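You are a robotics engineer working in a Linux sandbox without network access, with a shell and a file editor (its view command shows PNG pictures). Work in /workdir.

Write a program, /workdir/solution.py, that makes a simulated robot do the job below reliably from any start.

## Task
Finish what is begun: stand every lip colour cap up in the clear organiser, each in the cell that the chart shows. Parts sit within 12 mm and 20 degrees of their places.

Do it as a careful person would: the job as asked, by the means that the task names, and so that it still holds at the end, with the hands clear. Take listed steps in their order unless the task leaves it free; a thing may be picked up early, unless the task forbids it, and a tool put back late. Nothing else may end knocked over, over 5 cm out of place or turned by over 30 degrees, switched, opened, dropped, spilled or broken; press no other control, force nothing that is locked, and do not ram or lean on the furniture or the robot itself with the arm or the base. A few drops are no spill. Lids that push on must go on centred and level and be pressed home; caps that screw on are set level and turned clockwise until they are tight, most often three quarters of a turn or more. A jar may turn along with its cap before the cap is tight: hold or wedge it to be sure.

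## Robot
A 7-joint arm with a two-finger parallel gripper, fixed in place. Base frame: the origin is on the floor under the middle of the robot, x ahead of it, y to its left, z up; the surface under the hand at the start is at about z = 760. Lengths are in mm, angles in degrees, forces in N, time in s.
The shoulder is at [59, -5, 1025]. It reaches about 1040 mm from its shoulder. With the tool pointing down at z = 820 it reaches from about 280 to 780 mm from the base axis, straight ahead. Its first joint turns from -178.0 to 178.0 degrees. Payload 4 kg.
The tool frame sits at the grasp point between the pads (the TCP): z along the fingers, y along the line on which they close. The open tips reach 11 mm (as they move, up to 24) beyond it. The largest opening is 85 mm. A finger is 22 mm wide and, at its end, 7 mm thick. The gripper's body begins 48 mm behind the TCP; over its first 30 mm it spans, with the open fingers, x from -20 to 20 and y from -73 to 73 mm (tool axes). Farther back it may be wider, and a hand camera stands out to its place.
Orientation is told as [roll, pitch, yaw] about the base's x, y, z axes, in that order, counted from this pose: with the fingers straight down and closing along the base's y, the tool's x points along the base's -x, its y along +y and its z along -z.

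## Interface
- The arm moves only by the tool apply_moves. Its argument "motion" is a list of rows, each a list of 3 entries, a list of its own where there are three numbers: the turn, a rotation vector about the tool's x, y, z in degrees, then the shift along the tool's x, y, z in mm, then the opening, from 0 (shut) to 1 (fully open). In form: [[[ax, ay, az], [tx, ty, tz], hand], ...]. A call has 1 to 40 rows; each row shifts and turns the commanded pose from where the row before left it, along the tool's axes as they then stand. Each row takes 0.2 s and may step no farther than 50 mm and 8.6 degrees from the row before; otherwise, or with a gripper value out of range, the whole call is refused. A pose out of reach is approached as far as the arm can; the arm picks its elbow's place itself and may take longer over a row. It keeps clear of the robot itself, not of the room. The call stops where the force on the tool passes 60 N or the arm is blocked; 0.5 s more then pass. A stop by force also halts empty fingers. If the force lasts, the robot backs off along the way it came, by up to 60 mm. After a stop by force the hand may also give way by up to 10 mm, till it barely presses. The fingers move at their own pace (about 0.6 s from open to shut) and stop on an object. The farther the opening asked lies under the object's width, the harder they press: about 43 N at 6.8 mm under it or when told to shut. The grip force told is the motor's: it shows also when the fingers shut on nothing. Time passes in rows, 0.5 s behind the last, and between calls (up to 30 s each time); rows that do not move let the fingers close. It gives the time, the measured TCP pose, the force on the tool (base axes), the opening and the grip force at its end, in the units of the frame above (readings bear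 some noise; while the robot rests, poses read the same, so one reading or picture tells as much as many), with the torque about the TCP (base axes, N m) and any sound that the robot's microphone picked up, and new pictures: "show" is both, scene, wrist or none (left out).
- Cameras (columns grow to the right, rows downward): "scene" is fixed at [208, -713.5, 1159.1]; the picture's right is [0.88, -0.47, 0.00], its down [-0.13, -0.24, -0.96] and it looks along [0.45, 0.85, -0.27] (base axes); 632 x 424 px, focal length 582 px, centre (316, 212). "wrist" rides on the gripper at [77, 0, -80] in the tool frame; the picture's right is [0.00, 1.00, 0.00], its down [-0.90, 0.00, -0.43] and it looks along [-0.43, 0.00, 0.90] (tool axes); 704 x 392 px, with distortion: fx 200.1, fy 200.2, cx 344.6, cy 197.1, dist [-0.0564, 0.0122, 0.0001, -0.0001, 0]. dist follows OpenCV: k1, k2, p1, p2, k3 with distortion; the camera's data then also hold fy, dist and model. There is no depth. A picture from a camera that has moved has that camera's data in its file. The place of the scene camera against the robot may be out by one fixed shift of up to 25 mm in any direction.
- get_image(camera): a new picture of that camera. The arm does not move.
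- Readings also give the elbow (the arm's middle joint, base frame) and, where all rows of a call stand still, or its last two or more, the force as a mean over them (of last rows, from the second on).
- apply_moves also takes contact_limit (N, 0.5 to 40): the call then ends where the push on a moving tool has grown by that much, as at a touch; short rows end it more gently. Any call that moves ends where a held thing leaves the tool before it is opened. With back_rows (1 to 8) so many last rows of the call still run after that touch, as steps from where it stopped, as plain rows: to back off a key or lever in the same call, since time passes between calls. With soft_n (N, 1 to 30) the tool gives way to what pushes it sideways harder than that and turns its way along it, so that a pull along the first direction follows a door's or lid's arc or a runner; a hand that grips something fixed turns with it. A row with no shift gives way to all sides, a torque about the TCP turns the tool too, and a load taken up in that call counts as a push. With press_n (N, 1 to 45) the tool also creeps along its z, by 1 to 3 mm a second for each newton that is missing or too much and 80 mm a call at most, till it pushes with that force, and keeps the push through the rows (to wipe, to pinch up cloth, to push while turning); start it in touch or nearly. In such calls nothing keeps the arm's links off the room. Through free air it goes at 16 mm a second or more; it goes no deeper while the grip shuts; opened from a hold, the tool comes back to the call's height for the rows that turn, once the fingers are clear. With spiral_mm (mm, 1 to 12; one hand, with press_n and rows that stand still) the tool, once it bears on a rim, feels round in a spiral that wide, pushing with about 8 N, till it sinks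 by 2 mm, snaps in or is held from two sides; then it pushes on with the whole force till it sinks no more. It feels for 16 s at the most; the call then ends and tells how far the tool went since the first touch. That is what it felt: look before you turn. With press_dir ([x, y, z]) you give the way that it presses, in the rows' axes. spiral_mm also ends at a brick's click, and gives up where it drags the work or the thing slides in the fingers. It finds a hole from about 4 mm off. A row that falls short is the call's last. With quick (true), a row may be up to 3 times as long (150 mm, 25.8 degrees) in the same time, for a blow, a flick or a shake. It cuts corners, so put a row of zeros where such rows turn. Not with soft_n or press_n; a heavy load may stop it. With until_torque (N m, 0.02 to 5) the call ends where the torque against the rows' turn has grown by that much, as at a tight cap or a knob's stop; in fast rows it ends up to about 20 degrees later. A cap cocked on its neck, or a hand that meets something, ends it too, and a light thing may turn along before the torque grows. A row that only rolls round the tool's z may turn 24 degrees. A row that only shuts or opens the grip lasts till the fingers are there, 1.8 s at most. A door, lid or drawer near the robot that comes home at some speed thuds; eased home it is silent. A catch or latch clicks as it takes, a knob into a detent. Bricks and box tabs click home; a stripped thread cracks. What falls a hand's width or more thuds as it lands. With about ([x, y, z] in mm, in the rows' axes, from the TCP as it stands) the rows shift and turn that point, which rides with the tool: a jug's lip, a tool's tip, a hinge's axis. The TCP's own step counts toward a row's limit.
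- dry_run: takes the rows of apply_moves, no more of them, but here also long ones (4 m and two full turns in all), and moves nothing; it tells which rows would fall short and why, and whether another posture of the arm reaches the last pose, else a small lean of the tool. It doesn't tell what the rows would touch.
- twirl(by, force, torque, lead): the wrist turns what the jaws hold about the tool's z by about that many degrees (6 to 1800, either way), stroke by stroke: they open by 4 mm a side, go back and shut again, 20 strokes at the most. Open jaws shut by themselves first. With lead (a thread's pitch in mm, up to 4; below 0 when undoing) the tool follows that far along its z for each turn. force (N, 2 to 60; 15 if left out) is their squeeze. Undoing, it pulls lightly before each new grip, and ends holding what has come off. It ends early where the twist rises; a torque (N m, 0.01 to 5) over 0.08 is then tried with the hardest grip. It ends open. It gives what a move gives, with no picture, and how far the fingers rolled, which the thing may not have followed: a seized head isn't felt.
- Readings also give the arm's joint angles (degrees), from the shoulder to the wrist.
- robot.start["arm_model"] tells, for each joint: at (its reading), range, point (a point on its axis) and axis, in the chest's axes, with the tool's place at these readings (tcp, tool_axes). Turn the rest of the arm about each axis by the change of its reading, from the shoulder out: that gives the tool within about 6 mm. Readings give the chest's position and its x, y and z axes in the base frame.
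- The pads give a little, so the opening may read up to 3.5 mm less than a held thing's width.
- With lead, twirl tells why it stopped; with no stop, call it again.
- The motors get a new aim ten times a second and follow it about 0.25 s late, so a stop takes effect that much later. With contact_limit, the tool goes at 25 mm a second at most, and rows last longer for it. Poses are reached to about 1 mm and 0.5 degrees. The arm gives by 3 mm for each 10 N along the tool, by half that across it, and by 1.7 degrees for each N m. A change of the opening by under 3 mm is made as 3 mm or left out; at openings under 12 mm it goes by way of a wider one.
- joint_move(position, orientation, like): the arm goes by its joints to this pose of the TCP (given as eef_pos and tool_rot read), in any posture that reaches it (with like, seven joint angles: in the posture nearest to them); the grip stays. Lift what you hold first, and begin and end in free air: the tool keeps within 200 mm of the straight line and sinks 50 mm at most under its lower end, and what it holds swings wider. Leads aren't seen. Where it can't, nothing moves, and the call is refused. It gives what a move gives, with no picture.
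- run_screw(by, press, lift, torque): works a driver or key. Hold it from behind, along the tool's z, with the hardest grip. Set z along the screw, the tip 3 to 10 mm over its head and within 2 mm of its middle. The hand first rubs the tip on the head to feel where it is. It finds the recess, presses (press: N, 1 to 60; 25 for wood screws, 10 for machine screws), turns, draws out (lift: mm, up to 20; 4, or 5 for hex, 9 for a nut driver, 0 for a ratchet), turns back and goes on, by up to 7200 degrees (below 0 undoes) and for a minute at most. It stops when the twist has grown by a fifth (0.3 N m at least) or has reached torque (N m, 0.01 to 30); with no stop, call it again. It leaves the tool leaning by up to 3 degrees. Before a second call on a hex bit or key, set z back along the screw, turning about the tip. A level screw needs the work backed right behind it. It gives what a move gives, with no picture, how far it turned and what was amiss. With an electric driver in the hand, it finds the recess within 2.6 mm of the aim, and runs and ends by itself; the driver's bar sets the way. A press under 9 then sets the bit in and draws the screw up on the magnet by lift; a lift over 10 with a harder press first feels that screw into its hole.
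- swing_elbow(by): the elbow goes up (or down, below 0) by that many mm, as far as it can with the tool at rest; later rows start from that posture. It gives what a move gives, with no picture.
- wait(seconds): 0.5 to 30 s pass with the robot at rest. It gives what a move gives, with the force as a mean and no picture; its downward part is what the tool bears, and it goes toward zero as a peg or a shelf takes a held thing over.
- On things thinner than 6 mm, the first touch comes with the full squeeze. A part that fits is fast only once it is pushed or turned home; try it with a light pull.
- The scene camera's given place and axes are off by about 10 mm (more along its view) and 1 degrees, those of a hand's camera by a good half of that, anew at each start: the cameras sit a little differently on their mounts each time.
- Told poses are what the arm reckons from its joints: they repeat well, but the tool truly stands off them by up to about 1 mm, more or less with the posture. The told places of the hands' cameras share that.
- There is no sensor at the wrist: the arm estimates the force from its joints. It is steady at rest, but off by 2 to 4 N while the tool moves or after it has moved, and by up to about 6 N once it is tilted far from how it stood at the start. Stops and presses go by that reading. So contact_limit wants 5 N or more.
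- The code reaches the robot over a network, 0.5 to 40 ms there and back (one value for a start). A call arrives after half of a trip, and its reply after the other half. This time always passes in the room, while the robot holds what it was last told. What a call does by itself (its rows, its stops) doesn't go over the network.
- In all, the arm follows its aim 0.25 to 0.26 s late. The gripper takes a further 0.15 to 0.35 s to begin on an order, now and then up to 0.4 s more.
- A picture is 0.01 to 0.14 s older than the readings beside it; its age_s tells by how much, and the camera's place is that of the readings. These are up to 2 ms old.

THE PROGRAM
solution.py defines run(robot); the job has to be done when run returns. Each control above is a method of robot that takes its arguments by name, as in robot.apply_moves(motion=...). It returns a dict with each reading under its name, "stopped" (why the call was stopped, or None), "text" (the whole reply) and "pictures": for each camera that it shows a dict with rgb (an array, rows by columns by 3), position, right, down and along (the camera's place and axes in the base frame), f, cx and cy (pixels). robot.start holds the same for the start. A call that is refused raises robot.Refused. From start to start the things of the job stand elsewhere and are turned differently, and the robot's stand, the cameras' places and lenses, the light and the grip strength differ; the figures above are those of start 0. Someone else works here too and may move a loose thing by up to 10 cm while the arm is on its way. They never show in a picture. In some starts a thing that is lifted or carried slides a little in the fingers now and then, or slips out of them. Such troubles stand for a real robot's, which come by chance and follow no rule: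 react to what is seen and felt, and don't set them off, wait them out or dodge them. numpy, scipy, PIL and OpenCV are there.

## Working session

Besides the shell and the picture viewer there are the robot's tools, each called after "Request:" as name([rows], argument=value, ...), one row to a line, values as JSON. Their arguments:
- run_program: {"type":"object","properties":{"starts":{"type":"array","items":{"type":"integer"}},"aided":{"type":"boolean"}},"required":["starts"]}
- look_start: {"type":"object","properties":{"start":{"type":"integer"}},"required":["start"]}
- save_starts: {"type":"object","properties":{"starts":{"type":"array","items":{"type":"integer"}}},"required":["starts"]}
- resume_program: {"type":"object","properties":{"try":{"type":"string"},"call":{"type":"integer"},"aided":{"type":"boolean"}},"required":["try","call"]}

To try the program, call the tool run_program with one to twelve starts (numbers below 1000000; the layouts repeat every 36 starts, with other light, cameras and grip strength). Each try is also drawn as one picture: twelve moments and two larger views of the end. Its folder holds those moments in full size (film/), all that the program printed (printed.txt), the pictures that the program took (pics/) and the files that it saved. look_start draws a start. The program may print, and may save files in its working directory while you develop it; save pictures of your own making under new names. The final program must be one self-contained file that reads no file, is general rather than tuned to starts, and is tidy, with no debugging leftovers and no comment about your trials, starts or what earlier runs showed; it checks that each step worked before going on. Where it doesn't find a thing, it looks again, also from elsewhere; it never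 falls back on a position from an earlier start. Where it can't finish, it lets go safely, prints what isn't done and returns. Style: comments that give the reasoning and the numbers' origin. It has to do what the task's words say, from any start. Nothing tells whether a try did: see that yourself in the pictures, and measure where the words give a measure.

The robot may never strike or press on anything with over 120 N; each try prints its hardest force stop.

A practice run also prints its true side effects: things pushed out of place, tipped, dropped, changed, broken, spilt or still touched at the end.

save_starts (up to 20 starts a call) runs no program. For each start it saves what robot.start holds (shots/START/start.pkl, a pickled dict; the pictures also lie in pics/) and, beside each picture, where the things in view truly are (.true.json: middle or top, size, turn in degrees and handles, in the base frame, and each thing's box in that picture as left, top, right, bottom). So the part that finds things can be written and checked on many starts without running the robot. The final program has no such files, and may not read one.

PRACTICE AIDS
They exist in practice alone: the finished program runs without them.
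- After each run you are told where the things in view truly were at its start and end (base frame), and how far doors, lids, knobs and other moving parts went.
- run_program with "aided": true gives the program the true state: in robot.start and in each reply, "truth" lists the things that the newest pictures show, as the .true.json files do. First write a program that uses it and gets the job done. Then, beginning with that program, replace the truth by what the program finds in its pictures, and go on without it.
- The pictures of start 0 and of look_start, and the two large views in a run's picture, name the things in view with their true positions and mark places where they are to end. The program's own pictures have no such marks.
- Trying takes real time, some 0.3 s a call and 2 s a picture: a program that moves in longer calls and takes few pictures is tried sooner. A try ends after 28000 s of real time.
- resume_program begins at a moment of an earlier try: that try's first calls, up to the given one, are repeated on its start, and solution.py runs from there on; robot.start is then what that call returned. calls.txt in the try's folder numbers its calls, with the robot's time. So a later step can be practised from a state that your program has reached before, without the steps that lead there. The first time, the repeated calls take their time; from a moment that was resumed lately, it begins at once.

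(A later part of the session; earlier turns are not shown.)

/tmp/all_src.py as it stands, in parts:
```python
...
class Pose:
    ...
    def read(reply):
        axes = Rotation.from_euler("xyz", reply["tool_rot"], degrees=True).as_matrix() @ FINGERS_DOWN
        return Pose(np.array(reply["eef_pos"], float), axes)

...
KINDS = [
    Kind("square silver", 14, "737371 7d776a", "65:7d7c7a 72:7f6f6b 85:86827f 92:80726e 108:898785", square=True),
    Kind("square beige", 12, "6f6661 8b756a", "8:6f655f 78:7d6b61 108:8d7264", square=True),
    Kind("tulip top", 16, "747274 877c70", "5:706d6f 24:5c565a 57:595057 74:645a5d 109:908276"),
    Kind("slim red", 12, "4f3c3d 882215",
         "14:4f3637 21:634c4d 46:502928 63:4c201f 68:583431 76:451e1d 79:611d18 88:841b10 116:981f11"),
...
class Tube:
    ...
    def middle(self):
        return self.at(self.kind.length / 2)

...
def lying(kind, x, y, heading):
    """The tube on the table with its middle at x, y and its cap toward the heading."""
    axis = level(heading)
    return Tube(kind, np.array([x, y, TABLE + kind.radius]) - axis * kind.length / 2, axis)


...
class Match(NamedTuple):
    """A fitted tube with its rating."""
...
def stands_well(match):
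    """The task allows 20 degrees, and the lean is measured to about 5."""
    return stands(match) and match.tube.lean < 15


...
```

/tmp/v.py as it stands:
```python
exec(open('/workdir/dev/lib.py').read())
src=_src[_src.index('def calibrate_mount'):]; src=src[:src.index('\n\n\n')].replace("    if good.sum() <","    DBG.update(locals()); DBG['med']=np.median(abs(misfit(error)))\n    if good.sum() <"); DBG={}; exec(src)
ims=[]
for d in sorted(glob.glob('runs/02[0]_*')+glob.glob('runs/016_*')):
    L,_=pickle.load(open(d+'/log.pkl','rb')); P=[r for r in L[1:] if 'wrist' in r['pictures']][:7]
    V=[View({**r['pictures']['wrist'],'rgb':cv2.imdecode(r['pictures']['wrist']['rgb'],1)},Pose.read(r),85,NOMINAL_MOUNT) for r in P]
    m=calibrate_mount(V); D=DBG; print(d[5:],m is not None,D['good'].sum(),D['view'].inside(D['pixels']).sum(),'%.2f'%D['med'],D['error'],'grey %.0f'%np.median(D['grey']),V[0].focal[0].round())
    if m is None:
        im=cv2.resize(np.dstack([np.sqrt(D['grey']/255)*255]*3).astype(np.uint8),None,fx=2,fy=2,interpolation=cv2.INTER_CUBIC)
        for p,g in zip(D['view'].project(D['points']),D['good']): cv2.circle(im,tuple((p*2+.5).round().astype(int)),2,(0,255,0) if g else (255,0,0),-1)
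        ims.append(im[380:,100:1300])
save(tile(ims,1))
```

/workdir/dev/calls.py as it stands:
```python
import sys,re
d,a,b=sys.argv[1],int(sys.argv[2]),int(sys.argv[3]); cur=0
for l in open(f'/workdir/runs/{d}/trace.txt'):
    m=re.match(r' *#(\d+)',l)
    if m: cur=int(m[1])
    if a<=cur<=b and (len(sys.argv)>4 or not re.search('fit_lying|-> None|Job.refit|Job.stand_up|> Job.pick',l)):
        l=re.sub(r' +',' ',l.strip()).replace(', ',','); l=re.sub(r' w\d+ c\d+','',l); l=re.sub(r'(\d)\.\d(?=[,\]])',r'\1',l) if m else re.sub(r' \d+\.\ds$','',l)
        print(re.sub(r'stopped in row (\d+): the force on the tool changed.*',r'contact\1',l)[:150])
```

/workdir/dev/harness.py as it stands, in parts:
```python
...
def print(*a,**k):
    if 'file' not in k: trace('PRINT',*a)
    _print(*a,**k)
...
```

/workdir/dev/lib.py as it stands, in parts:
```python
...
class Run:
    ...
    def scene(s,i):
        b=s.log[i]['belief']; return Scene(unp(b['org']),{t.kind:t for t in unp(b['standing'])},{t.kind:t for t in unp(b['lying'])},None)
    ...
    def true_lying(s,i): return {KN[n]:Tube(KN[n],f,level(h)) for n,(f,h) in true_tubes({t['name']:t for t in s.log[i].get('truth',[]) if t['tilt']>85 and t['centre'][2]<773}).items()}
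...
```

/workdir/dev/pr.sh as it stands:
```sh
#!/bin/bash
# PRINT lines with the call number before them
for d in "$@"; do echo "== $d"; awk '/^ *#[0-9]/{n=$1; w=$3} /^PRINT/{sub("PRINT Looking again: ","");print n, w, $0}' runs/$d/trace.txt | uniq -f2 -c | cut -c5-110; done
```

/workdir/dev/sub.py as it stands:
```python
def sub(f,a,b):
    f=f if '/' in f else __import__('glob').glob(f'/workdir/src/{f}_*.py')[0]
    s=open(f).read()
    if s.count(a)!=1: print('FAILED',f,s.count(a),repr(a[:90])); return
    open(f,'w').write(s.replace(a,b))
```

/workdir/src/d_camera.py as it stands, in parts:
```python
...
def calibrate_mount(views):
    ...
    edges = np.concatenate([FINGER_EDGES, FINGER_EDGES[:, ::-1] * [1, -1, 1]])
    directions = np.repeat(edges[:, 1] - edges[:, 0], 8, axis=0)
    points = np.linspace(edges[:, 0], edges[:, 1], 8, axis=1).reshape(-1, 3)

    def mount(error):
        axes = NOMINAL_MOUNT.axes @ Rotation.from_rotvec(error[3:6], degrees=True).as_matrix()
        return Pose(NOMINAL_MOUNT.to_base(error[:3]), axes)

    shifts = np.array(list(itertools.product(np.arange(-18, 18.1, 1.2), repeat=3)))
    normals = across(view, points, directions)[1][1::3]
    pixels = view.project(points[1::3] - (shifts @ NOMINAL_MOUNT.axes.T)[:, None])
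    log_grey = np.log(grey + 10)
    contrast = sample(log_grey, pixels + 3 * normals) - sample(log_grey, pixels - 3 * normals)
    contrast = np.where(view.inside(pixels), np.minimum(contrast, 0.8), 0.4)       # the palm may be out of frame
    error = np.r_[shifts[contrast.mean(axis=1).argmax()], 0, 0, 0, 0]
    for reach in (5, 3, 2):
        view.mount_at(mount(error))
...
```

View /tmp/a.png

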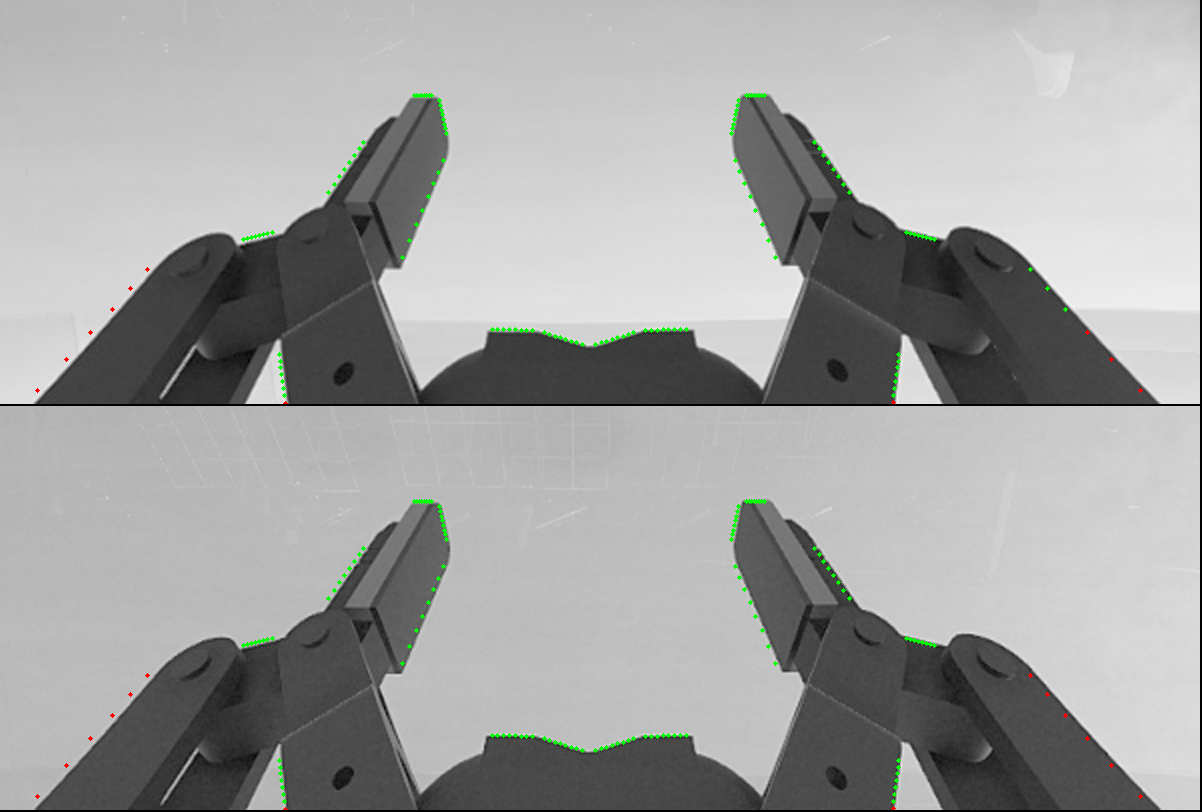

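```bash
cd /workdir; python - <<'E'
exec(open('/workdir/dev/sub.py').read())
sub('d',"np.array(list(itertools.product(np.arange(-18, 18.1, 1.2), repeat=3)))","1.2 * np.array(list(itertools.product(range(-15, 16), repeat=3)))")
E
OMP_NUM_THREADS=1 python /tmp/v.py | grep -e 109 -e 116; bash dev/pr.sh 020_start114; python dev/calls.py 020_start114 250 480 | grep -v -e Route -e '^#' -e find_upright| cut -c1-150 | head -70
```

```text
020_start109 True 137 137 0.04 [ 0.45 -0.19 -0.02 -0.02 -0.22  0.55  0.04] grey 121 200.0
020_start116 True 138 138 0.05 [ 1.2  -0.17  0.01 -0.06 -0.69  0.6   0.1 ] grey 128 200.0
== 020_start114
  1 #76 w312 long, black cap was hemmed in.
  1 #289 w1032 red stripes was hemmed in.
  1 #761 w2661 red stripes is not in sight.
  1 #774 w2702 red stripes is out of reach.
  1 #785 w2751 the organiser is not in sight.
  2 #796 w2786 red stripes is out of reach.
  1 #818 w2876 the organiser is not in sight.
  2 #829 w2913 red stripes is out of reach.
  1 #851 w3002 the organiser is not in sight.
  2 #862 w3038 red stripes is out of reach.
  1 #884 w3129 the organiser is not in sight.
  1 #906 w3224 PRINT Not seen standing in its cell: red stripes
Scene.locate -> (1.56,P[478.9 -33.1 760. ][-180. 0. 178.4])
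> Job.advance red stripes
carrying_grip -> G(P[ 618.1 -177.9 785. ][ 0. 0. -65.8] w18.0 room-4.0 cost7.0)
carrying_grip -> G(P[ 614.6 -123.2 786.8][ -0. -12. 113.2] w18.0 room-1.2 cost4.7)
>> Job.aim <red,silver cap [ 629.2 -151.2 767.5] h113.2 z0.00> G(P[ 614.6 -123.2 786.8][ -0. -12. 113.2] w18.0 room-1.2 cost4.7)
carrying_grip -> G(P[ 613.6 -118.4 785.1][ 0. 0. 115.8] w18.0 room-1.0 cost3.6)
Job.aim -> (<red,silver cap [ 631.7 -150.1 767.5] h115.8 z0.00>,G(P[ 613.6 -118.4 785.1][ 0. 0. 115.8] w18.0 room-1.0 cost3.6),.)
>> Job.take <red,silver cap [ 631.7 -150.1 767.5] h115.8 z0.00> G(P[ 613.6 -118.4 785.1][ 0. 0. 115.8] w18.0 room-1.0 cost3.6)
> Job.lay_down
free_spot -> P[602.1 289.2 785.3][ -0.1 0. -154.3]
> Job.advance red stripes
carrying_grip -> G(P[ 622. -176.2 785. ][ 0. 0. 113.8] w26.0 room3.0 cost0.0)
>> Job.aim <red stripes [ 622. -176.2 769. ] h113.8 z0.00> G(P[ 622. -176.2 785. ][ 0. 0. 113.8] w26.0 room3.0 cost0.0)
carrying_grip -> G(P[ 620.3 -176.1 785. ][ 0. 0. 114.2] w26.0 room3.0 cost-0.7)
Job.aim -> (<red stripes [ 620.3 -176.1 769. ] h114.2 z0.00>,G(P[ 620.3 -176.1 785. ][ 0. 0. 114.2] w26.0 room3.0 cost-0.7),.)
>> Job.take <red stripes [ 620.3 -176.1 769. ] h114.2 z0.00> G(P[ 620.3 -176.1 785. ][ 0. 0. 114.2] w26.0 room3.0 cost-0.7)
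> Job.lay_down
free_spot -> P[ 679.9 -160. 785.3][ -0.1 0.2 -168.2]
> Job.advance red stripes
standing_grip -> G(P[ 641.5 -168.9 781.5][ -0. 62. -168.] w26.0 room3.0 cost0.1)
>> Job.aim <red stripes [ 680.6 -160.6 769. ] h-168.0 z0.00> G(P[ 641.5 -168.9 781.5][ -0. 62. -168.] w26.0 room3.0 cost0.1)
standing_grip -> G(P[ 641.9 -169.1 781.5][ -0. 62. -168.] w26.0 room3.0 cost0.1)
Job.aim -> (<red stripes [ 681. -160.8 769. ] h-168.0 z0.00>,G(P[ 641.9 -169.1 781.5][ -0. 62. -168.] w26.0 room3.0 cost0.1),.)
has_rival -> False
>> Job.take <red stripes [ 681. -160.8 769. ] h-168.0 z0.00> G(P[ 641.9 -169.1 781.5][ -0. 62. -168.] w26.0 room3.0 cost0.1)
PRINT Looking again: red stripes was hemmed in.
> Job.survey
Scene.locate -> (1.31,P[477.7 -33.4 760. ][-180. 0. 177.9])
> Job.advance red stripes
standing_grip -> G(P[ 642.1 -169. 781.5][ 0. 62. -168.2] w26.0 room3.0 cost0.1)
carrying_grip -> G(P[ 681.2 -160.8 785. ][ 0. 0. -168.2] w26.0 room3.0 cost0.0)
>> Job.aim <red stripes [ 681.2 -160.8 769. ] h-168.2 z0.00> G(P[ 681.2 -160.8 785. ][ 0. 0. -168.2] w26.0 room3.0 cost0.0)
carrying_grip -> G(P[ 681.1 -160.2 785. ][ 0. 0. -168.2] w26.0 room3.0 cost-0.7)
Job.aim -> (<red stripes [ 681.1 -160.2 769. ] h-168.2 z0.00>,G(P[ 681.1 -160.2 785. ][ 0. 0. -168.2] w26.0 room3.0 cost-0.7),.)
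>> Job.take <red stripes [ 681.1 -160.2 769. ] h-168.2 z0.00> G(P[ 681.1 -160.2 785. ][ 0. 0. -168.2] w26.0 room3.0 cost-0.7)
> Job.lay_down
free_spot -> P[ 679.9 -160. 785.1][ 0.1 -0.1 -168.2]
> Job.advance red stripes
standing_grip -> G(P[ 640.9 -168.3 781.5][ 0. 62. -168.2] w26.0 room3.0 cost0.1)
carrying_grip -> G(P[ 680. -160.2 785. ][ 0. 0. -168.2] w26.0 room3.0 cost0.0)
>> Job.aim <red stripes [ 680. -160.2 769. ] h-168.2 z0.00> G(P[ 680. -160.2 785. ][ 0. 0. -168.2] w26.0 room3.0 cost0.0)
carrying_grip -> G(P[ 679.5 -157.8 785. ][ 0. 0. -168.6] w26.0 room3.0 cost-0.7)
Job.aim -> (<red stripes [ 679.5 -157.8 769. ] h-168.6 z0.00>,G(P[ 679.5 -157.8 785. ][ 0. 0. -168.6] w26.0 room3.0 cost-0.7),.)
>> Job.take <red stripes [ 679.5 -157.8 769. ] h-168.6 z0.00> G(P[ 679.5 -157.8 785. ][ 0. 0. -168.6] w26.0 room3.0 cost-0.7)
> Job.lay_down
free_spot -> P[ 679.1 -160.3 784.4][ -0.4 0.1 -168.2]
> Job.advance red stripes
standing_grip -> G(P[ 640.8 -168.1 781.5][ -0. 62. -168.3] w26.0 room3.0 cost0.1)
carrying_grip -> G(P[ 680. -160. 785.][ 0. 0. -168.3] w26.0 room3.0 cost0.0)
>> Job.aim <red stripes [ 680. -160. 769.] h-168.3 z0.00> G(P[ 680. -160. 785.][ 0. 0. -168.3] w26.0 room3.0 cost0.0)
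carrying_grip -> G(P[ 679.6 -159.8 785. ][ 0. 0. -168.3] w26.0 room3.0 cost-0.7)
Job.aim -> (<red stripes [ 679.6 -159.8 769. ] h-168.3 z0.00>,G(P[ 679.6 -159.8 785. ][ 0. 0. -168.3] w26.0 room3.0 cost-0.7),.)
>> Job.take <red stripes [ 679.6 -159.8 769. ] h-168.3 z0.00> G(P[ 679.6 -159.8 785. ][ 0. 0. -168.3] w26.0 room3.0 cost-0.7)
> Job.lay_down
free_spot -> P[ 680.6 -159.8 785.2][ 0.2 -0.1 -168.2]
> Job.advance red stripes
standing_grip -> G(P[ 640.5 -168.2 781.5][ 0. 62. -168.3] w26.0 room3.0 cost0.1)
carrying_grip -> G(P[ 679.7 -160. 785. ][ 0. 0. -168.3] w26.0 room3.0 cost0.0)
>> Job.aim <red stripes [ 679.7 -160. 769. ] h-168.3 z0.00> G(P[ 679.7 -160. 785. ][ 0. 0. -168.3] w26.0 room3.0 cost0.0)
carrying_grip -> G(P[ 680.5 -162. 785. ][ 0. 0. -168.7] w26.0 room3.0 cost-0.7)
Job.aim -> (<red stripes [ 680.5 -162. 769. ] h-168.7 z0.00>,G(P[ 680.5 -162. 785. ][ 0. 0. -168.7] w26.0 room3.0 cost-0.7),.)
>> Job.take <red stripes [ 680.5 -162. 769. ] h-168.7 z0.00> G(P[ 680.5 -162. 785. ][ 0. 0. -168.7] w26.0 room3.0 cost-0.7)
> Job.lay_down
free_spot -> P[ 680.5 -159.8 785.7][ 0.2 0.1 -168.2]
> Job.advance red stripes
standing_grip -> G(P[ 641.5 -167.7 781.5][ 0. 62. -168.3] w26.0 room3.0 cost0.1)
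carrying_grip -> G(P[ 680.7 -159.6 785. ][ 0. 0. -168.3] w26.0 room3.0 cost0.0)
>> Job.aim <red stripes [ 680.7 -159.6 769. ] h-168.3 z0.00> G(P[ 680.7 -159.6 785. ][ 0. 0. -168.3] w26.0 room3.0 cost0.0)
carrying_grip -> G(P[ 679.7 -157. 785. ][ 0. 0. -168.3] w26.0 room3.0 cost-0.7)
Job.aim -> (<red stripes [ 679.7 -157. 769. ] h-168.3 z0.00>,G(P[ 679.7 -157. 785. ][ 0. 0. -168.3] w26.0 room3.0 cost-0.7),.)Traceback (most recent call last):
  File "/tmp/v.py", line 12, in <module>
    save(tile(ims,1))
         ~~~~^^^^^^^
  File "<string>", line 23, in tile
ValueError: max() iterable argument is empty
```

```bash
cd /workdir; python dev/calls.py 020_start114 283 290 | grep '^#' | cut -c1-150;  python dev/calls.py 020_start114 380 790 | grep -v -e Route -e '^#' -e find_upright -e 'grip ->' -e 'Job.aim' -e locate | cut -c1-110 | grep -e 'red str' -e PRINT -e check -e search -e seating | tail -32
```

```text
#283 joint [711,-315,861] [21,18,-174] F [-1,-0,-2] g 27.9 0.0 J [-21 50 0 72 19 34 10]
#284 joint [727,-322,876] [27,40,-163] F [-2,-1,-1] g 27.9 0.0 J [-28 46 -1 91 41 -6 -9]
#285 joint [680,-178,912] [0,62,-167] F [0,-2,-0] g 27.9 0.0 J [-35 42 -1 111 62 -45 -26]
#286 apply [641,-168,825] [0,62,-168] F [-0,-2,-0] g 85.2 0.0 J [-36 52 0 118 52 -56 -9] PIC
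#287 apply [641,-169,807] [-0,61,-168] F [-0,-1,-0] g 25.6 0.1 J [-36 55 0 117 52 -57 -8]
#288 apply [642,-169,784] [0,61,-167] F [-1,0,7] g 25.6 0.1 J [-34 58 2 116 50 -59 -6]
#289 apply [641,-168,824] [-0,62,-168] F [0,-1,1] g 57.6 0.1 J [-36 53 0 118 52 -57 -9]
#290 apply [641,-168,848] [-0,62,-168] F [0,-3,2] g 37.6 0.1 J [-36 50 0 118 54 -55 -11]
> Job.advance red stripes
>> Job.take <red stripes [ 681.1 -161.8 769. ] h-168.9 z0.00> G(P[ 681.1 -161.8 785. ][ 0. 0. -168.9] w26.0 ro
seating -> (0.50,0.00)
seating -> (0.50,0.00)
seating -> (0.50,-1.38)
seating -> (0.50,0.50)
seating -> (9.50,1.00)
seating -> (0.50,0.00)
seating -> (15.50,0.00)
seating -> (0.50,0.00)
seating -> (14.00,0.50)
seating -> (14.00,0.00)
seating -> (15.50,0.00)
> Job.check_all
> Job.advance red stripes
>> Job.take <red stripes [ 680.1 -157.8 769. ] h-168.5 z0.00> G(P[ 680.1 -157.8 785. ][ 0. 0. -168.5] w26.0 ro
> Job.advance red stripes
>> Job.take <red stripes [ 664.8 -234.5 769. ] h160.5 z0.00> G(P[ 619.5 -218.5 781.5][ 0. 62. 160.5] w26.0 roo
seating -> (18.50,0.00)
> Job.search_cells red stripes
PRINT Looking again: red stripes is not in sight.
> Job.advance red stripes
>> Job.shove <red stripes [856.4 -39.9 769. ] h-58.0 z0.00>
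PRINT Looking again: red stripes is out of reach.
PRINT Looking again: the organiser is not in sight.
```

```bash
cd /workdir; cat > /tmp/v.py <<'E'
exec(open('/workdir/dev/lib.py').read())
import collections
st=collections.defaultdict(list)
for d in sorted(glob.glob('/workdir/runs/020_*')):
    if d[-3:] in('109','116'): continue
    R=Run(d); loc=collections.defaultdict(list)
    for i,n,a,r in R.ev:
        if 'belief' not in R.log[i]: continue
        ctx=R.log[i]['belief']['ctx']
        if n=='Scene.find_upright' and 'Job.check_all' in ctx: st[r[0].kind.name].append((r[1],r[2],r[3],r[0].lean,r[1]+.35*r[2]))
        if n=='Scene.find_upright' and 'Job.insert' in ctx and not stands_well(Match(*r)): print('weak release',d[-3:],r[0].kind.name,np.array(r[1:]))
        if n=='Scene.locate': loc[ctx[-1] if ctx else ''].append(round(r[0],2))
    print(d[-3:],{k[4:]:(np.array(v) if k!='Job.insert' else np.sort(v)[:4]) for k,v in loc.items()})
f=lambda v:' '.join('%.2f-%.2f'%(a,b) for a,b in zip(np.min(v,0),np.max(v,0)))
for k in KINDS: print('%-22s'%k.name,len(st[k.name]),f(st[k.name]))
R=Run('020_start114')
for i in (286,288,289): print(i,{k.name[:6]:t.middle.round() for k,t in R.true_lying(i).items() if t.middle[1]<-120 and t.middle[0]<660})
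S=R.scene(288); print({k.name[:6]:t.middle.round() for k,t in S.lying.items() if t.middle[1]<-120 and t.middle[0]<660})
print([(np.array(r[1:]),r[0].lean) for i,n,a,r in R.ev if n=='Scene.find_upright' and r[0].kind.name=='red stripes'])
E
OMP_NUM_THREADS=1 python /tmp/v.py
```

```text
weak release 110 short, black cap [0.69 0.65 1.05]
110 {'insert': array([1.44, 1.46, 1.48, 1.49]), 'survey': array([1.6 , 1.29, 1.26]), 'inspect': array([1.6 , 1.2 , 1.31])}
111 {'insert': array([1.46, 1.51, 1.53, 1.53]), 'survey': array([1.55]), 'inspect': array([1.29, 1.29])}
113 {'insert': array([1.44, 1.5 , 1.5 , 1.51]), 'survey': array([1.53, 1.49, 1.36]), 'inspect': array([1.28, 1.28])}
weak release 114 red stripes [ 0.   12.19  0.  ]
114 {'insert': array([1.24, 1.24, 1.45, 1.47]), 'survey': array([1.23, 1.31, 0.89, 0.7 , 1.04, 1.01, 0.71, 0.85, 0.93, 0.67, 0.96, 1.  , 0.68, 0.92]), 'inspect': array([1.27, 1.32, 1.31, 1.16, 1.25])}
115 {'insert': array([1.47, 1.47, 1.49, 1.52]), 'survey': array([1.62, 1.48, 1.5 , 1.44]), 'inspect': array([1.2 , 1.38])}
117 {'insert': array([1.49, 1.5 , 1.52, 1.53]), 'survey': array([1.57, 1.61, 1.66, 1.39, 1.53, 1.42, 1.34, 1.44]), 'inspect': array([1.29, 1.31])}
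118 {'insert': array([1.25, 1.25, 1.33, 1.36]), 'survey': array([1.44, 1.46, 1.33, 1.35]), 'inspect': array([1.18, 1.2 ])}
119 {'survey': array([1.57, 1.46, 1.5 , 1.35, 1.47, 1.38]), 'insert': array([1.46, 1.48, 1.5 , 1.5 ]), 'inspect': array([1.3])}
120 {'insert': array([1.47, 1.5 , 1.55, 1.55]), 'survey': array([1.62, 1.43, 1.37, 1.2 ]), 'inspect': array([1.29, 1.37])}
122 {'insert': array([1.46, 1.47, 1.48, 1.48]), 'survey': array([1.34, 1.36, 1.27]), 'inspect': array([1.53, 1.23, 1.36])}
square silver          11 0.00-0.14 11.07-19.98 0.00-0.01 19.00-23.02 3.87-7.06
square beige           11 0.00-0.36 5.83-19.87 0.00-0.06 14.80-20.00 2.40-6.96
tulip top              11 0.00-0.28 7.70-11.51 0.00-0.06 18.95-24.28 2.97-4.03
slim red               11 0.00-0.00 10.81-24.06 0.00-0.00 18.14-27.49 3.78-8.42
slim black             11 0.00-0.09 10.23-31.15 0.00-0.02 15.03-27.01 3.58-10.90
all orange             11 0.00-0.00 16.67-34.07 0.00-0.00 12.80-19.00 5.84-11.92
slim white, crusted    11 0.00-0.22 5.93-23.04 0.00-0.05 14.52-29.76 2.29-8.07
long, all pink         11 0.00-0.06 9.75-27.57 0.00-0.01 17.23-23.43 3.44-9.71
short, black cap       11 0.00-0.29 11.57-23.84 0.00-0.03 9.63-19.26 4.05-8.35
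long, black cap        11 0.00-0.19 9.13-32.20 0.00-0.04 20.41-26.39 3.39-11.27
dark red, grey cap     11 0.00-0.55 9.60-36.97 0.00-0.10 16.02-25.08 3.66-12.94
mauve, pink cap        11 0.16-0.68 1.29-8.72 0.02-2.16 2.00-28.86 1.05-3.34
cream, crusted         11 0.00-0.70 3.88-25.50 0.00-0.15 15.20-31.53 2.05-8.93
red, silver cap        11 0.00-0.36 7.27-18.13 0.00-0.08 23.87-27.81 2.82-6.52
all purple             11 0.07-0.39 9.11-19.79 0.00-0.08 20.11-29.07 3.46-7.05
coral and pink         11 0.09-0.27 6.79-11.62 0.04-0.09 18.77-26.91 2.52-4.20
flowers on the cap     11 0.00-0.52 5.86-12.55 0.00-0.09 19.80-35.81 2.38-4.39
red stripes            9 0.00-0.54 3.09-24.08 0.00-0.11 13.49-21.82 1.54-8.43
black lipstick         11 0.63-0.71 1.74-2.54 1.13-2.72 1.52-8.30 1.26-1.57
pale pink, lemon       11 0.68-0.75 0.97-1.55 2.21-3.18 1.02-4.24 1.03-1.23
lilac cap, no lemon    11 0.69-0.79 0.76-1.45 2.50-3.16 0.40-12.51 1.05-1.26
peach, lemon           11 0.68-0.76 0.98-1.66 2.18-3.17 0.40-5.08 1.07-1.31
square pink lipstick   11 0.63-0.71 0.83-1.15 2.24-3.16 0.85-7.58 0.94-1.11
brown, gold cap        11 0.33-0.44 1.44-2.83 1.20-2.36 1.00-4.47 0.91-1.38
286 {'lilac ': array([ 549., -181.,  769.]), 'square': array([ 618., -289.,  771.])}
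288 {'lilac ': array([ 549., -181.,  769.]), 'square': array([ 618., -289.,  771.])}
289 {'lilac ': array([ 549., -181.,  769.]), 'square': array([ 618., -289.,  771.])}
{'lilac ': array([ 548., -181.,  769.]), 'square': array([ 617., -290.,  770.])}
[(array([ 0.  , 12.19,  0.  ]), 20.407419811904155), (array([0.49, 2.97, 0.1 ]), 18.750011868015882), (array([0.49, 2.97, 0.1 ]), 18.750011868015882)]
```

```bash
cd /workdir && ls && wc -l src/*.py && cat src/a_head.py src/b_geometry.py src/c_hand.py
```

```text
dev
mont.py
pics
runs
shots
solution.py
src
start0
tab.py
   19 src/a_head.py
  143 src/b_geometry.py
   57 src/c_hand.py
  160 src/d_camera.py
  410 src/e_tubes.py
  111 src/f_organiser.py
  101 src/g_scene.py
  211 src/h_grips.py
   79 src/i_ways.py
  107 src/j_hand.py
  352 src/k_job.py
 1750 total
"""Stand every lip colour cap up in its cell of the clear organiser.

Lengths are in mm, angles in degrees and forces in N, in the robot's base frame unless said otherwise.
"""
import collections
import functools
import itertools
import math
from dataclasses import dataclass, replace
from typing import NamedTuple

import cv2
import numpy as np
from scipy.ndimage import distance_transform_edt, gaussian_filter1d, map_coordinates
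from scipy.optimize import least_squares, milp
from scipy.spatial.transform import Rotation

TABLE = 760.0
UP = np.array([0.0, 0.0, 1.0])
# ---------------------------------------------------------------- poses and the arm

FINGERS_DOWN = np.diag([-1.0, 1.0, -1.0])       # the tool's axes at roll, pitch, yaw = 0
UPPER_ARM, FOREARM, WRIST_TO_TCP = 420.8, 314.4, 309.5      # distances between the points of the arm's model
JOINT_LIMITS = np.array([175, 126, 175, 145, 175, 117, 175])


def turn(axis, degrees):
    """Rotation matrix (or a stack of them) about 'x', 'y' or 'z'."""
    angle = np.radians(degrees)
    i = "xyz".index(axis)
    j, k = (i + 1) % 3, (i + 2) % 3
    matrix = np.zeros(np.shape(angle) + (3, 3))
    matrix[..., i, i] = 1
    matrix[..., j, j] = matrix[..., k, k] = np.cos(angle)
    matrix[..., k, j] = np.sin(angle)
    matrix[..., j, k] = -np.sin(angle)
    return matrix


def level(heading):
    """Horizontal unit vector with this heading."""
    return turn("z", heading)[..., 0]


def bearing(vector):
    return math.degrees(math.atan2(vector[1], vector[0]))


def wrap(angle):
    return (angle + 180) % 360 - 180


def unit(vector):
    return vector / np.linalg.norm(vector, axis=-1, keepdims=True)


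def attitude(yaw, pitch=0.0, roll=0.0):
    """Tool axes: at yaw 0 the camera is on the robot's side, pitch > 0 swings the fingers toward the camera's
    side, and roll leans the hand about the level line between the pads."""
    return turn("z", yaw) @ turn("x", roll) @ turn("y", pitch) @ FINGERS_DOWN


@dataclass
class Pose:
    at: np.ndarray
    axes: np.ndarray

    @staticmethod
    def read(reply):
        axes = Rotation.from_euler("xyz", reply["tool_rot"], degrees=True).as_matrix() @ FINGERS_DOWN
        return Pose(np.array(reply["eef_pos"], float), axes)

    def to_base(self, points):
        return points @ self.axes.T + self.at

    def to_own(self, points):
        return (points - self.at) @ self.axes

    def moved(self, shift):
        return Pose(self.at + shift, self.axes)

    def steps_to(self, other, distance, degrees):
        """Evenly spaced poses on the straight way to the other one, at most this far apart, without the first."""
        twist = Rotation.from_matrix(self.axes.T @ other.axes).as_rotvec(degrees=True)
        count = math.ceil(max(math.dist(self.at, other.at) / distance, np.linalg.norm(twist) / degrees, 0.1))
        return [Pose(self.at + part * (other.at - self.at),
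                     self.axes @ Rotation.from_rotvec(part * twist, degrees=True).as_matrix())
                for part in np.arange(1, count + 1) / count]

    def near(self, other, distance, degrees):
        cosine = ((self.axes * other.axes).sum() - 1) / 2
        return math.dist(self.at, other.at) < distance and cosine > math.cos(math.radians(degrees))


class Arm:
    """Shoulder, elbow and wrist as ideal ball, hinge and ball. That is true to about 2 degrees: enough to choose
    a posture, which the robot then solves exactly."""

    def __init__(self, start):
        points = np.array(start["arm_model"]["point"])
        self.shoulder = np.array(start["chest position"]) + [points[0, 0], points[0, 1], points[1, 2]]

    def forward(self, joints):
        """The tool's pose, the elbow and the wrist at these joint angles."""
        upper = turn("z", joints[0]) @ turn("y", joints[1])
        lower = upper @ turn("z", -joints[2]) @ turn("y", joints[3])
        tool = lower @ turn("z", -joints[4]) @ turn("y", joints[5]) @ turn("z", 180 - joints[6])
        elbow = self.shoulder + UPPER_ARM * upper[:, 2]
        wrist = elbow + FOREARM * lower[:, 2]
        return Pose(wrist + WRIST_TO_TCP * tool[:, 2], tool), elbow, wrist

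    def posture(self, pose, near=None):
        """(joint angles, awkwardness) of the plainest elbow-up posture at this pose; None where there is none
        that leaves the joints 6 degrees of play."""
        reach = pose.at - WRIST_TO_TCP * pose.axes[:, 2] - self.shoulder
        span = np.linalg.norm(reach)
        if not 260 < span < 722:        # the elbow bends from 142 down to 22 degrees
            return None
        along = reach / span
        top = unit(UP - along * along[2])
        swivel = np.arange(-40, 41, 4.0)
        out = np.outer(np.cos(np.radians(swivel)), top) + np.outer(np.sin(np.radians(swivel)), np.cross(along, top))
        ahead = (UPPER_ARM ** 2 - FOREARM ** 2 + span ** 2) / (2 * span)
        elbow = ahead * along + math.sqrt(UPPER_ARM ** 2 - ahead ** 2) * out
        side = np.where(elbow[:, :2] @ reach[:2] < 0, -1, 1)        # the upper arm may lean backward
        j1 = np.degrees(np.arctan2(side * elbow[:, 1], side * elbow[:, 0]))
        j2 = side * np.degrees(np.arccos(elbow[:, 2] / UPPER_ARM))
        upper = turn("z", j1) @ turn("y", j2)
        forearm = np.einsum("nji,nj->ni", upper, (reach - elbow) / FOREARM)
        j3 = -np.degrees(np.arctan2(forearm[:, 1], forearm[:, 0]))
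        j4 = np.degrees(np.arccos(forearm[:, 2]))
        rest = (upper @ turn("z", -j3) @ turn("y", j4)).transpose(0, 2, 1) @ pose.axes
        options = []
        for flip in (1, -1):
            j5 = -np.degrees(np.arctan2(flip * rest[:, 1, 2], flip * rest[:, 0, 2]))
            j6 = flip * np.degrees(np.arccos(np.clip(rest[:, 2, 2], -1, 1)))
            j7 = wrap(180 - np.degrees(np.arctan2(flip * rest[:, 2, 1], -flip * rest[:, 2, 0])))
            options.append(np.stack([j1, j2, j3, j4, j5, j6, j7], axis=1))
        options = np.concatenate(options)
        play = (JOINT_LIMITS - abs(options))[:, [0, 1, 2, 4, 5, 6]].min(axis=1)
        cost = (np.tile(swivel, 2) / 25) ** 2 + (options[:, 4] / 90) ** 2 + (np.maximum(0, 25 - play) / 12) ** 2
        cost[play < 6] = np.inf
        travel = 0 if near is None else abs(options - near).max(axis=1) / 150
        best = np.argmin(cost + travel)
        return (options[best], cost[best]) if np.isfinite(cost[best]) else None

    def follow(self, joints, pose):
        """The posture at this pose that is nearest to these joint angles: about where a slide takes the arm."""

        def misfit(angles):
            there = self.forward(angles)[0]
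            return np.r_[there.at - pose.at, 200 * (there.axes - pose.axes).ravel(), 0.2 * (angles - joints)]

        return least_squares(misfit, joints, bounds=(-JOINT_LIMITS - 5, JOINT_LIMITS + 5), ftol=0.01).x

    def within_reach(self, pose):
        """The pose, if need be with the hand leaning back toward the shoulder; None if even that is too far."""
        for lean in (0, 10, 20, 30):
            tilt = Rotation.from_rotvec(lean * level(bearing(pose.at) - 90), degrees=True).as_matrix()
            if self.posture(leaning := Pose(pose.at, tilt @ pose.axes)):
                return leaning
        return None
# ---------------------------------------------------------------- the shape of the hand

PAD_HALF_WIDTH, PAD_THICKNESS = 11.0, 7.5


def tip_reach(opening):
    """How far the finger tips reach beyond the TCP: each finger swings on a 57.5 mm link, so 10.5 mm when open
    and 24 mm when nearly shut."""
    return math.sqrt(57.5 ** 2 - (opening / 2 - 5.7) ** 2) - 33.6


def prism(outline, half_width, spacing):
    """Points on the walls of a body with this (y, z) outline that spans x = +-half_width."""
    outline = np.array(outline, float)
    rim = np.concatenate([np.linspace(a, b, max(1, round(np.linalg.norm(b - a) / spacing)), endpoint=False)
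                          for a, b in zip(outline, np.roll(outline, -1, axis=0))])
    layers = np.linspace(-half_width, half_width, max(3, round(2 * half_width / spacing) + 1))
    return np.array([[x, y, z] for x in layers for y, z in rim])


def link(a, b, radius):
    """Outline of a bar with round ends between two pivots."""
    arc = radius * level(bearing(b - a) + np.linspace(-90, 90, 5))[:, :2]
    return np.concatenate([b + arc, a - arc])


@functools.lru_cache(maxsize=None)
def finger_parts(opening):
    """Surface points (tool frame) of each convex part of both fingers at this whole opening, pads first.
    The linkage was measured in the hand camera's pictures."""
    y, z = opening / 2, tip_reach(opening)
    knuckle_root, driver_root = np.array([13.2, -78.0]), np.array([30.6, -84.0])
    knuckle = np.array([y + 7.5, z - 44.5])
    heel = knuckle + [18.0, -6.5]
    driver = driver_root + 31.7 * level(bearing(knuckle - knuckle_root) - 56.7)[:2]
    back = y + PAD_THICKNESS
    half = [prism([[y, z], [back, z], [back, z - 37.5], [y, z - 37.5]], PAD_HALF_WIDTH, 3.7),
            prism([[back, z - 6], [y + 11, z - 8], [y + 13.4, z - 15], [y + 13.4, z - 41], [back, z - 41]], 6.7, 5),
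            prism(link(knuckle, heel, 6), 6.7, 7), prism(link(heel, driver, 6), 12, 8),
            prism(link(driver_root, driver, 7), 12, 12), prism(link(knuckle_root, knuckle, 6.5), 19.5, 10)]
    return [part * [1, side, 1] for part in half for side in (1, -1)]


def drum(radius, front, back):
    return np.array([radius * level(a) + z * UP for a in range(0, 360, 20) for z in np.arange(front, back, -15)])


PALM = prism([[-14, -48.5], [14, -48.5], [38, -72], [38, -90], [-38, -90], [-38, -72]], 20, 10)
# The gripper's base, the arm's last link, the plug opposite the camera, and the camera on its bracket.
HAND_BODY = np.concatenate([
    PALM, drum(39, -82, -140), drum(48, -140, -350),
    prism([[-16, -98], [16, -98], [16, -145], [-16, -145]], 12.5, 12) + [-42.5, 0, 0],
    prism([[-26, -70], [26, -70], [26, -135], [-26, -135]], 28, 14) + [85, 0, 0]])


def hand_points(opening):
    return np.concatenate(finger_parts(round(opening)) + [HAND_BODY])
```

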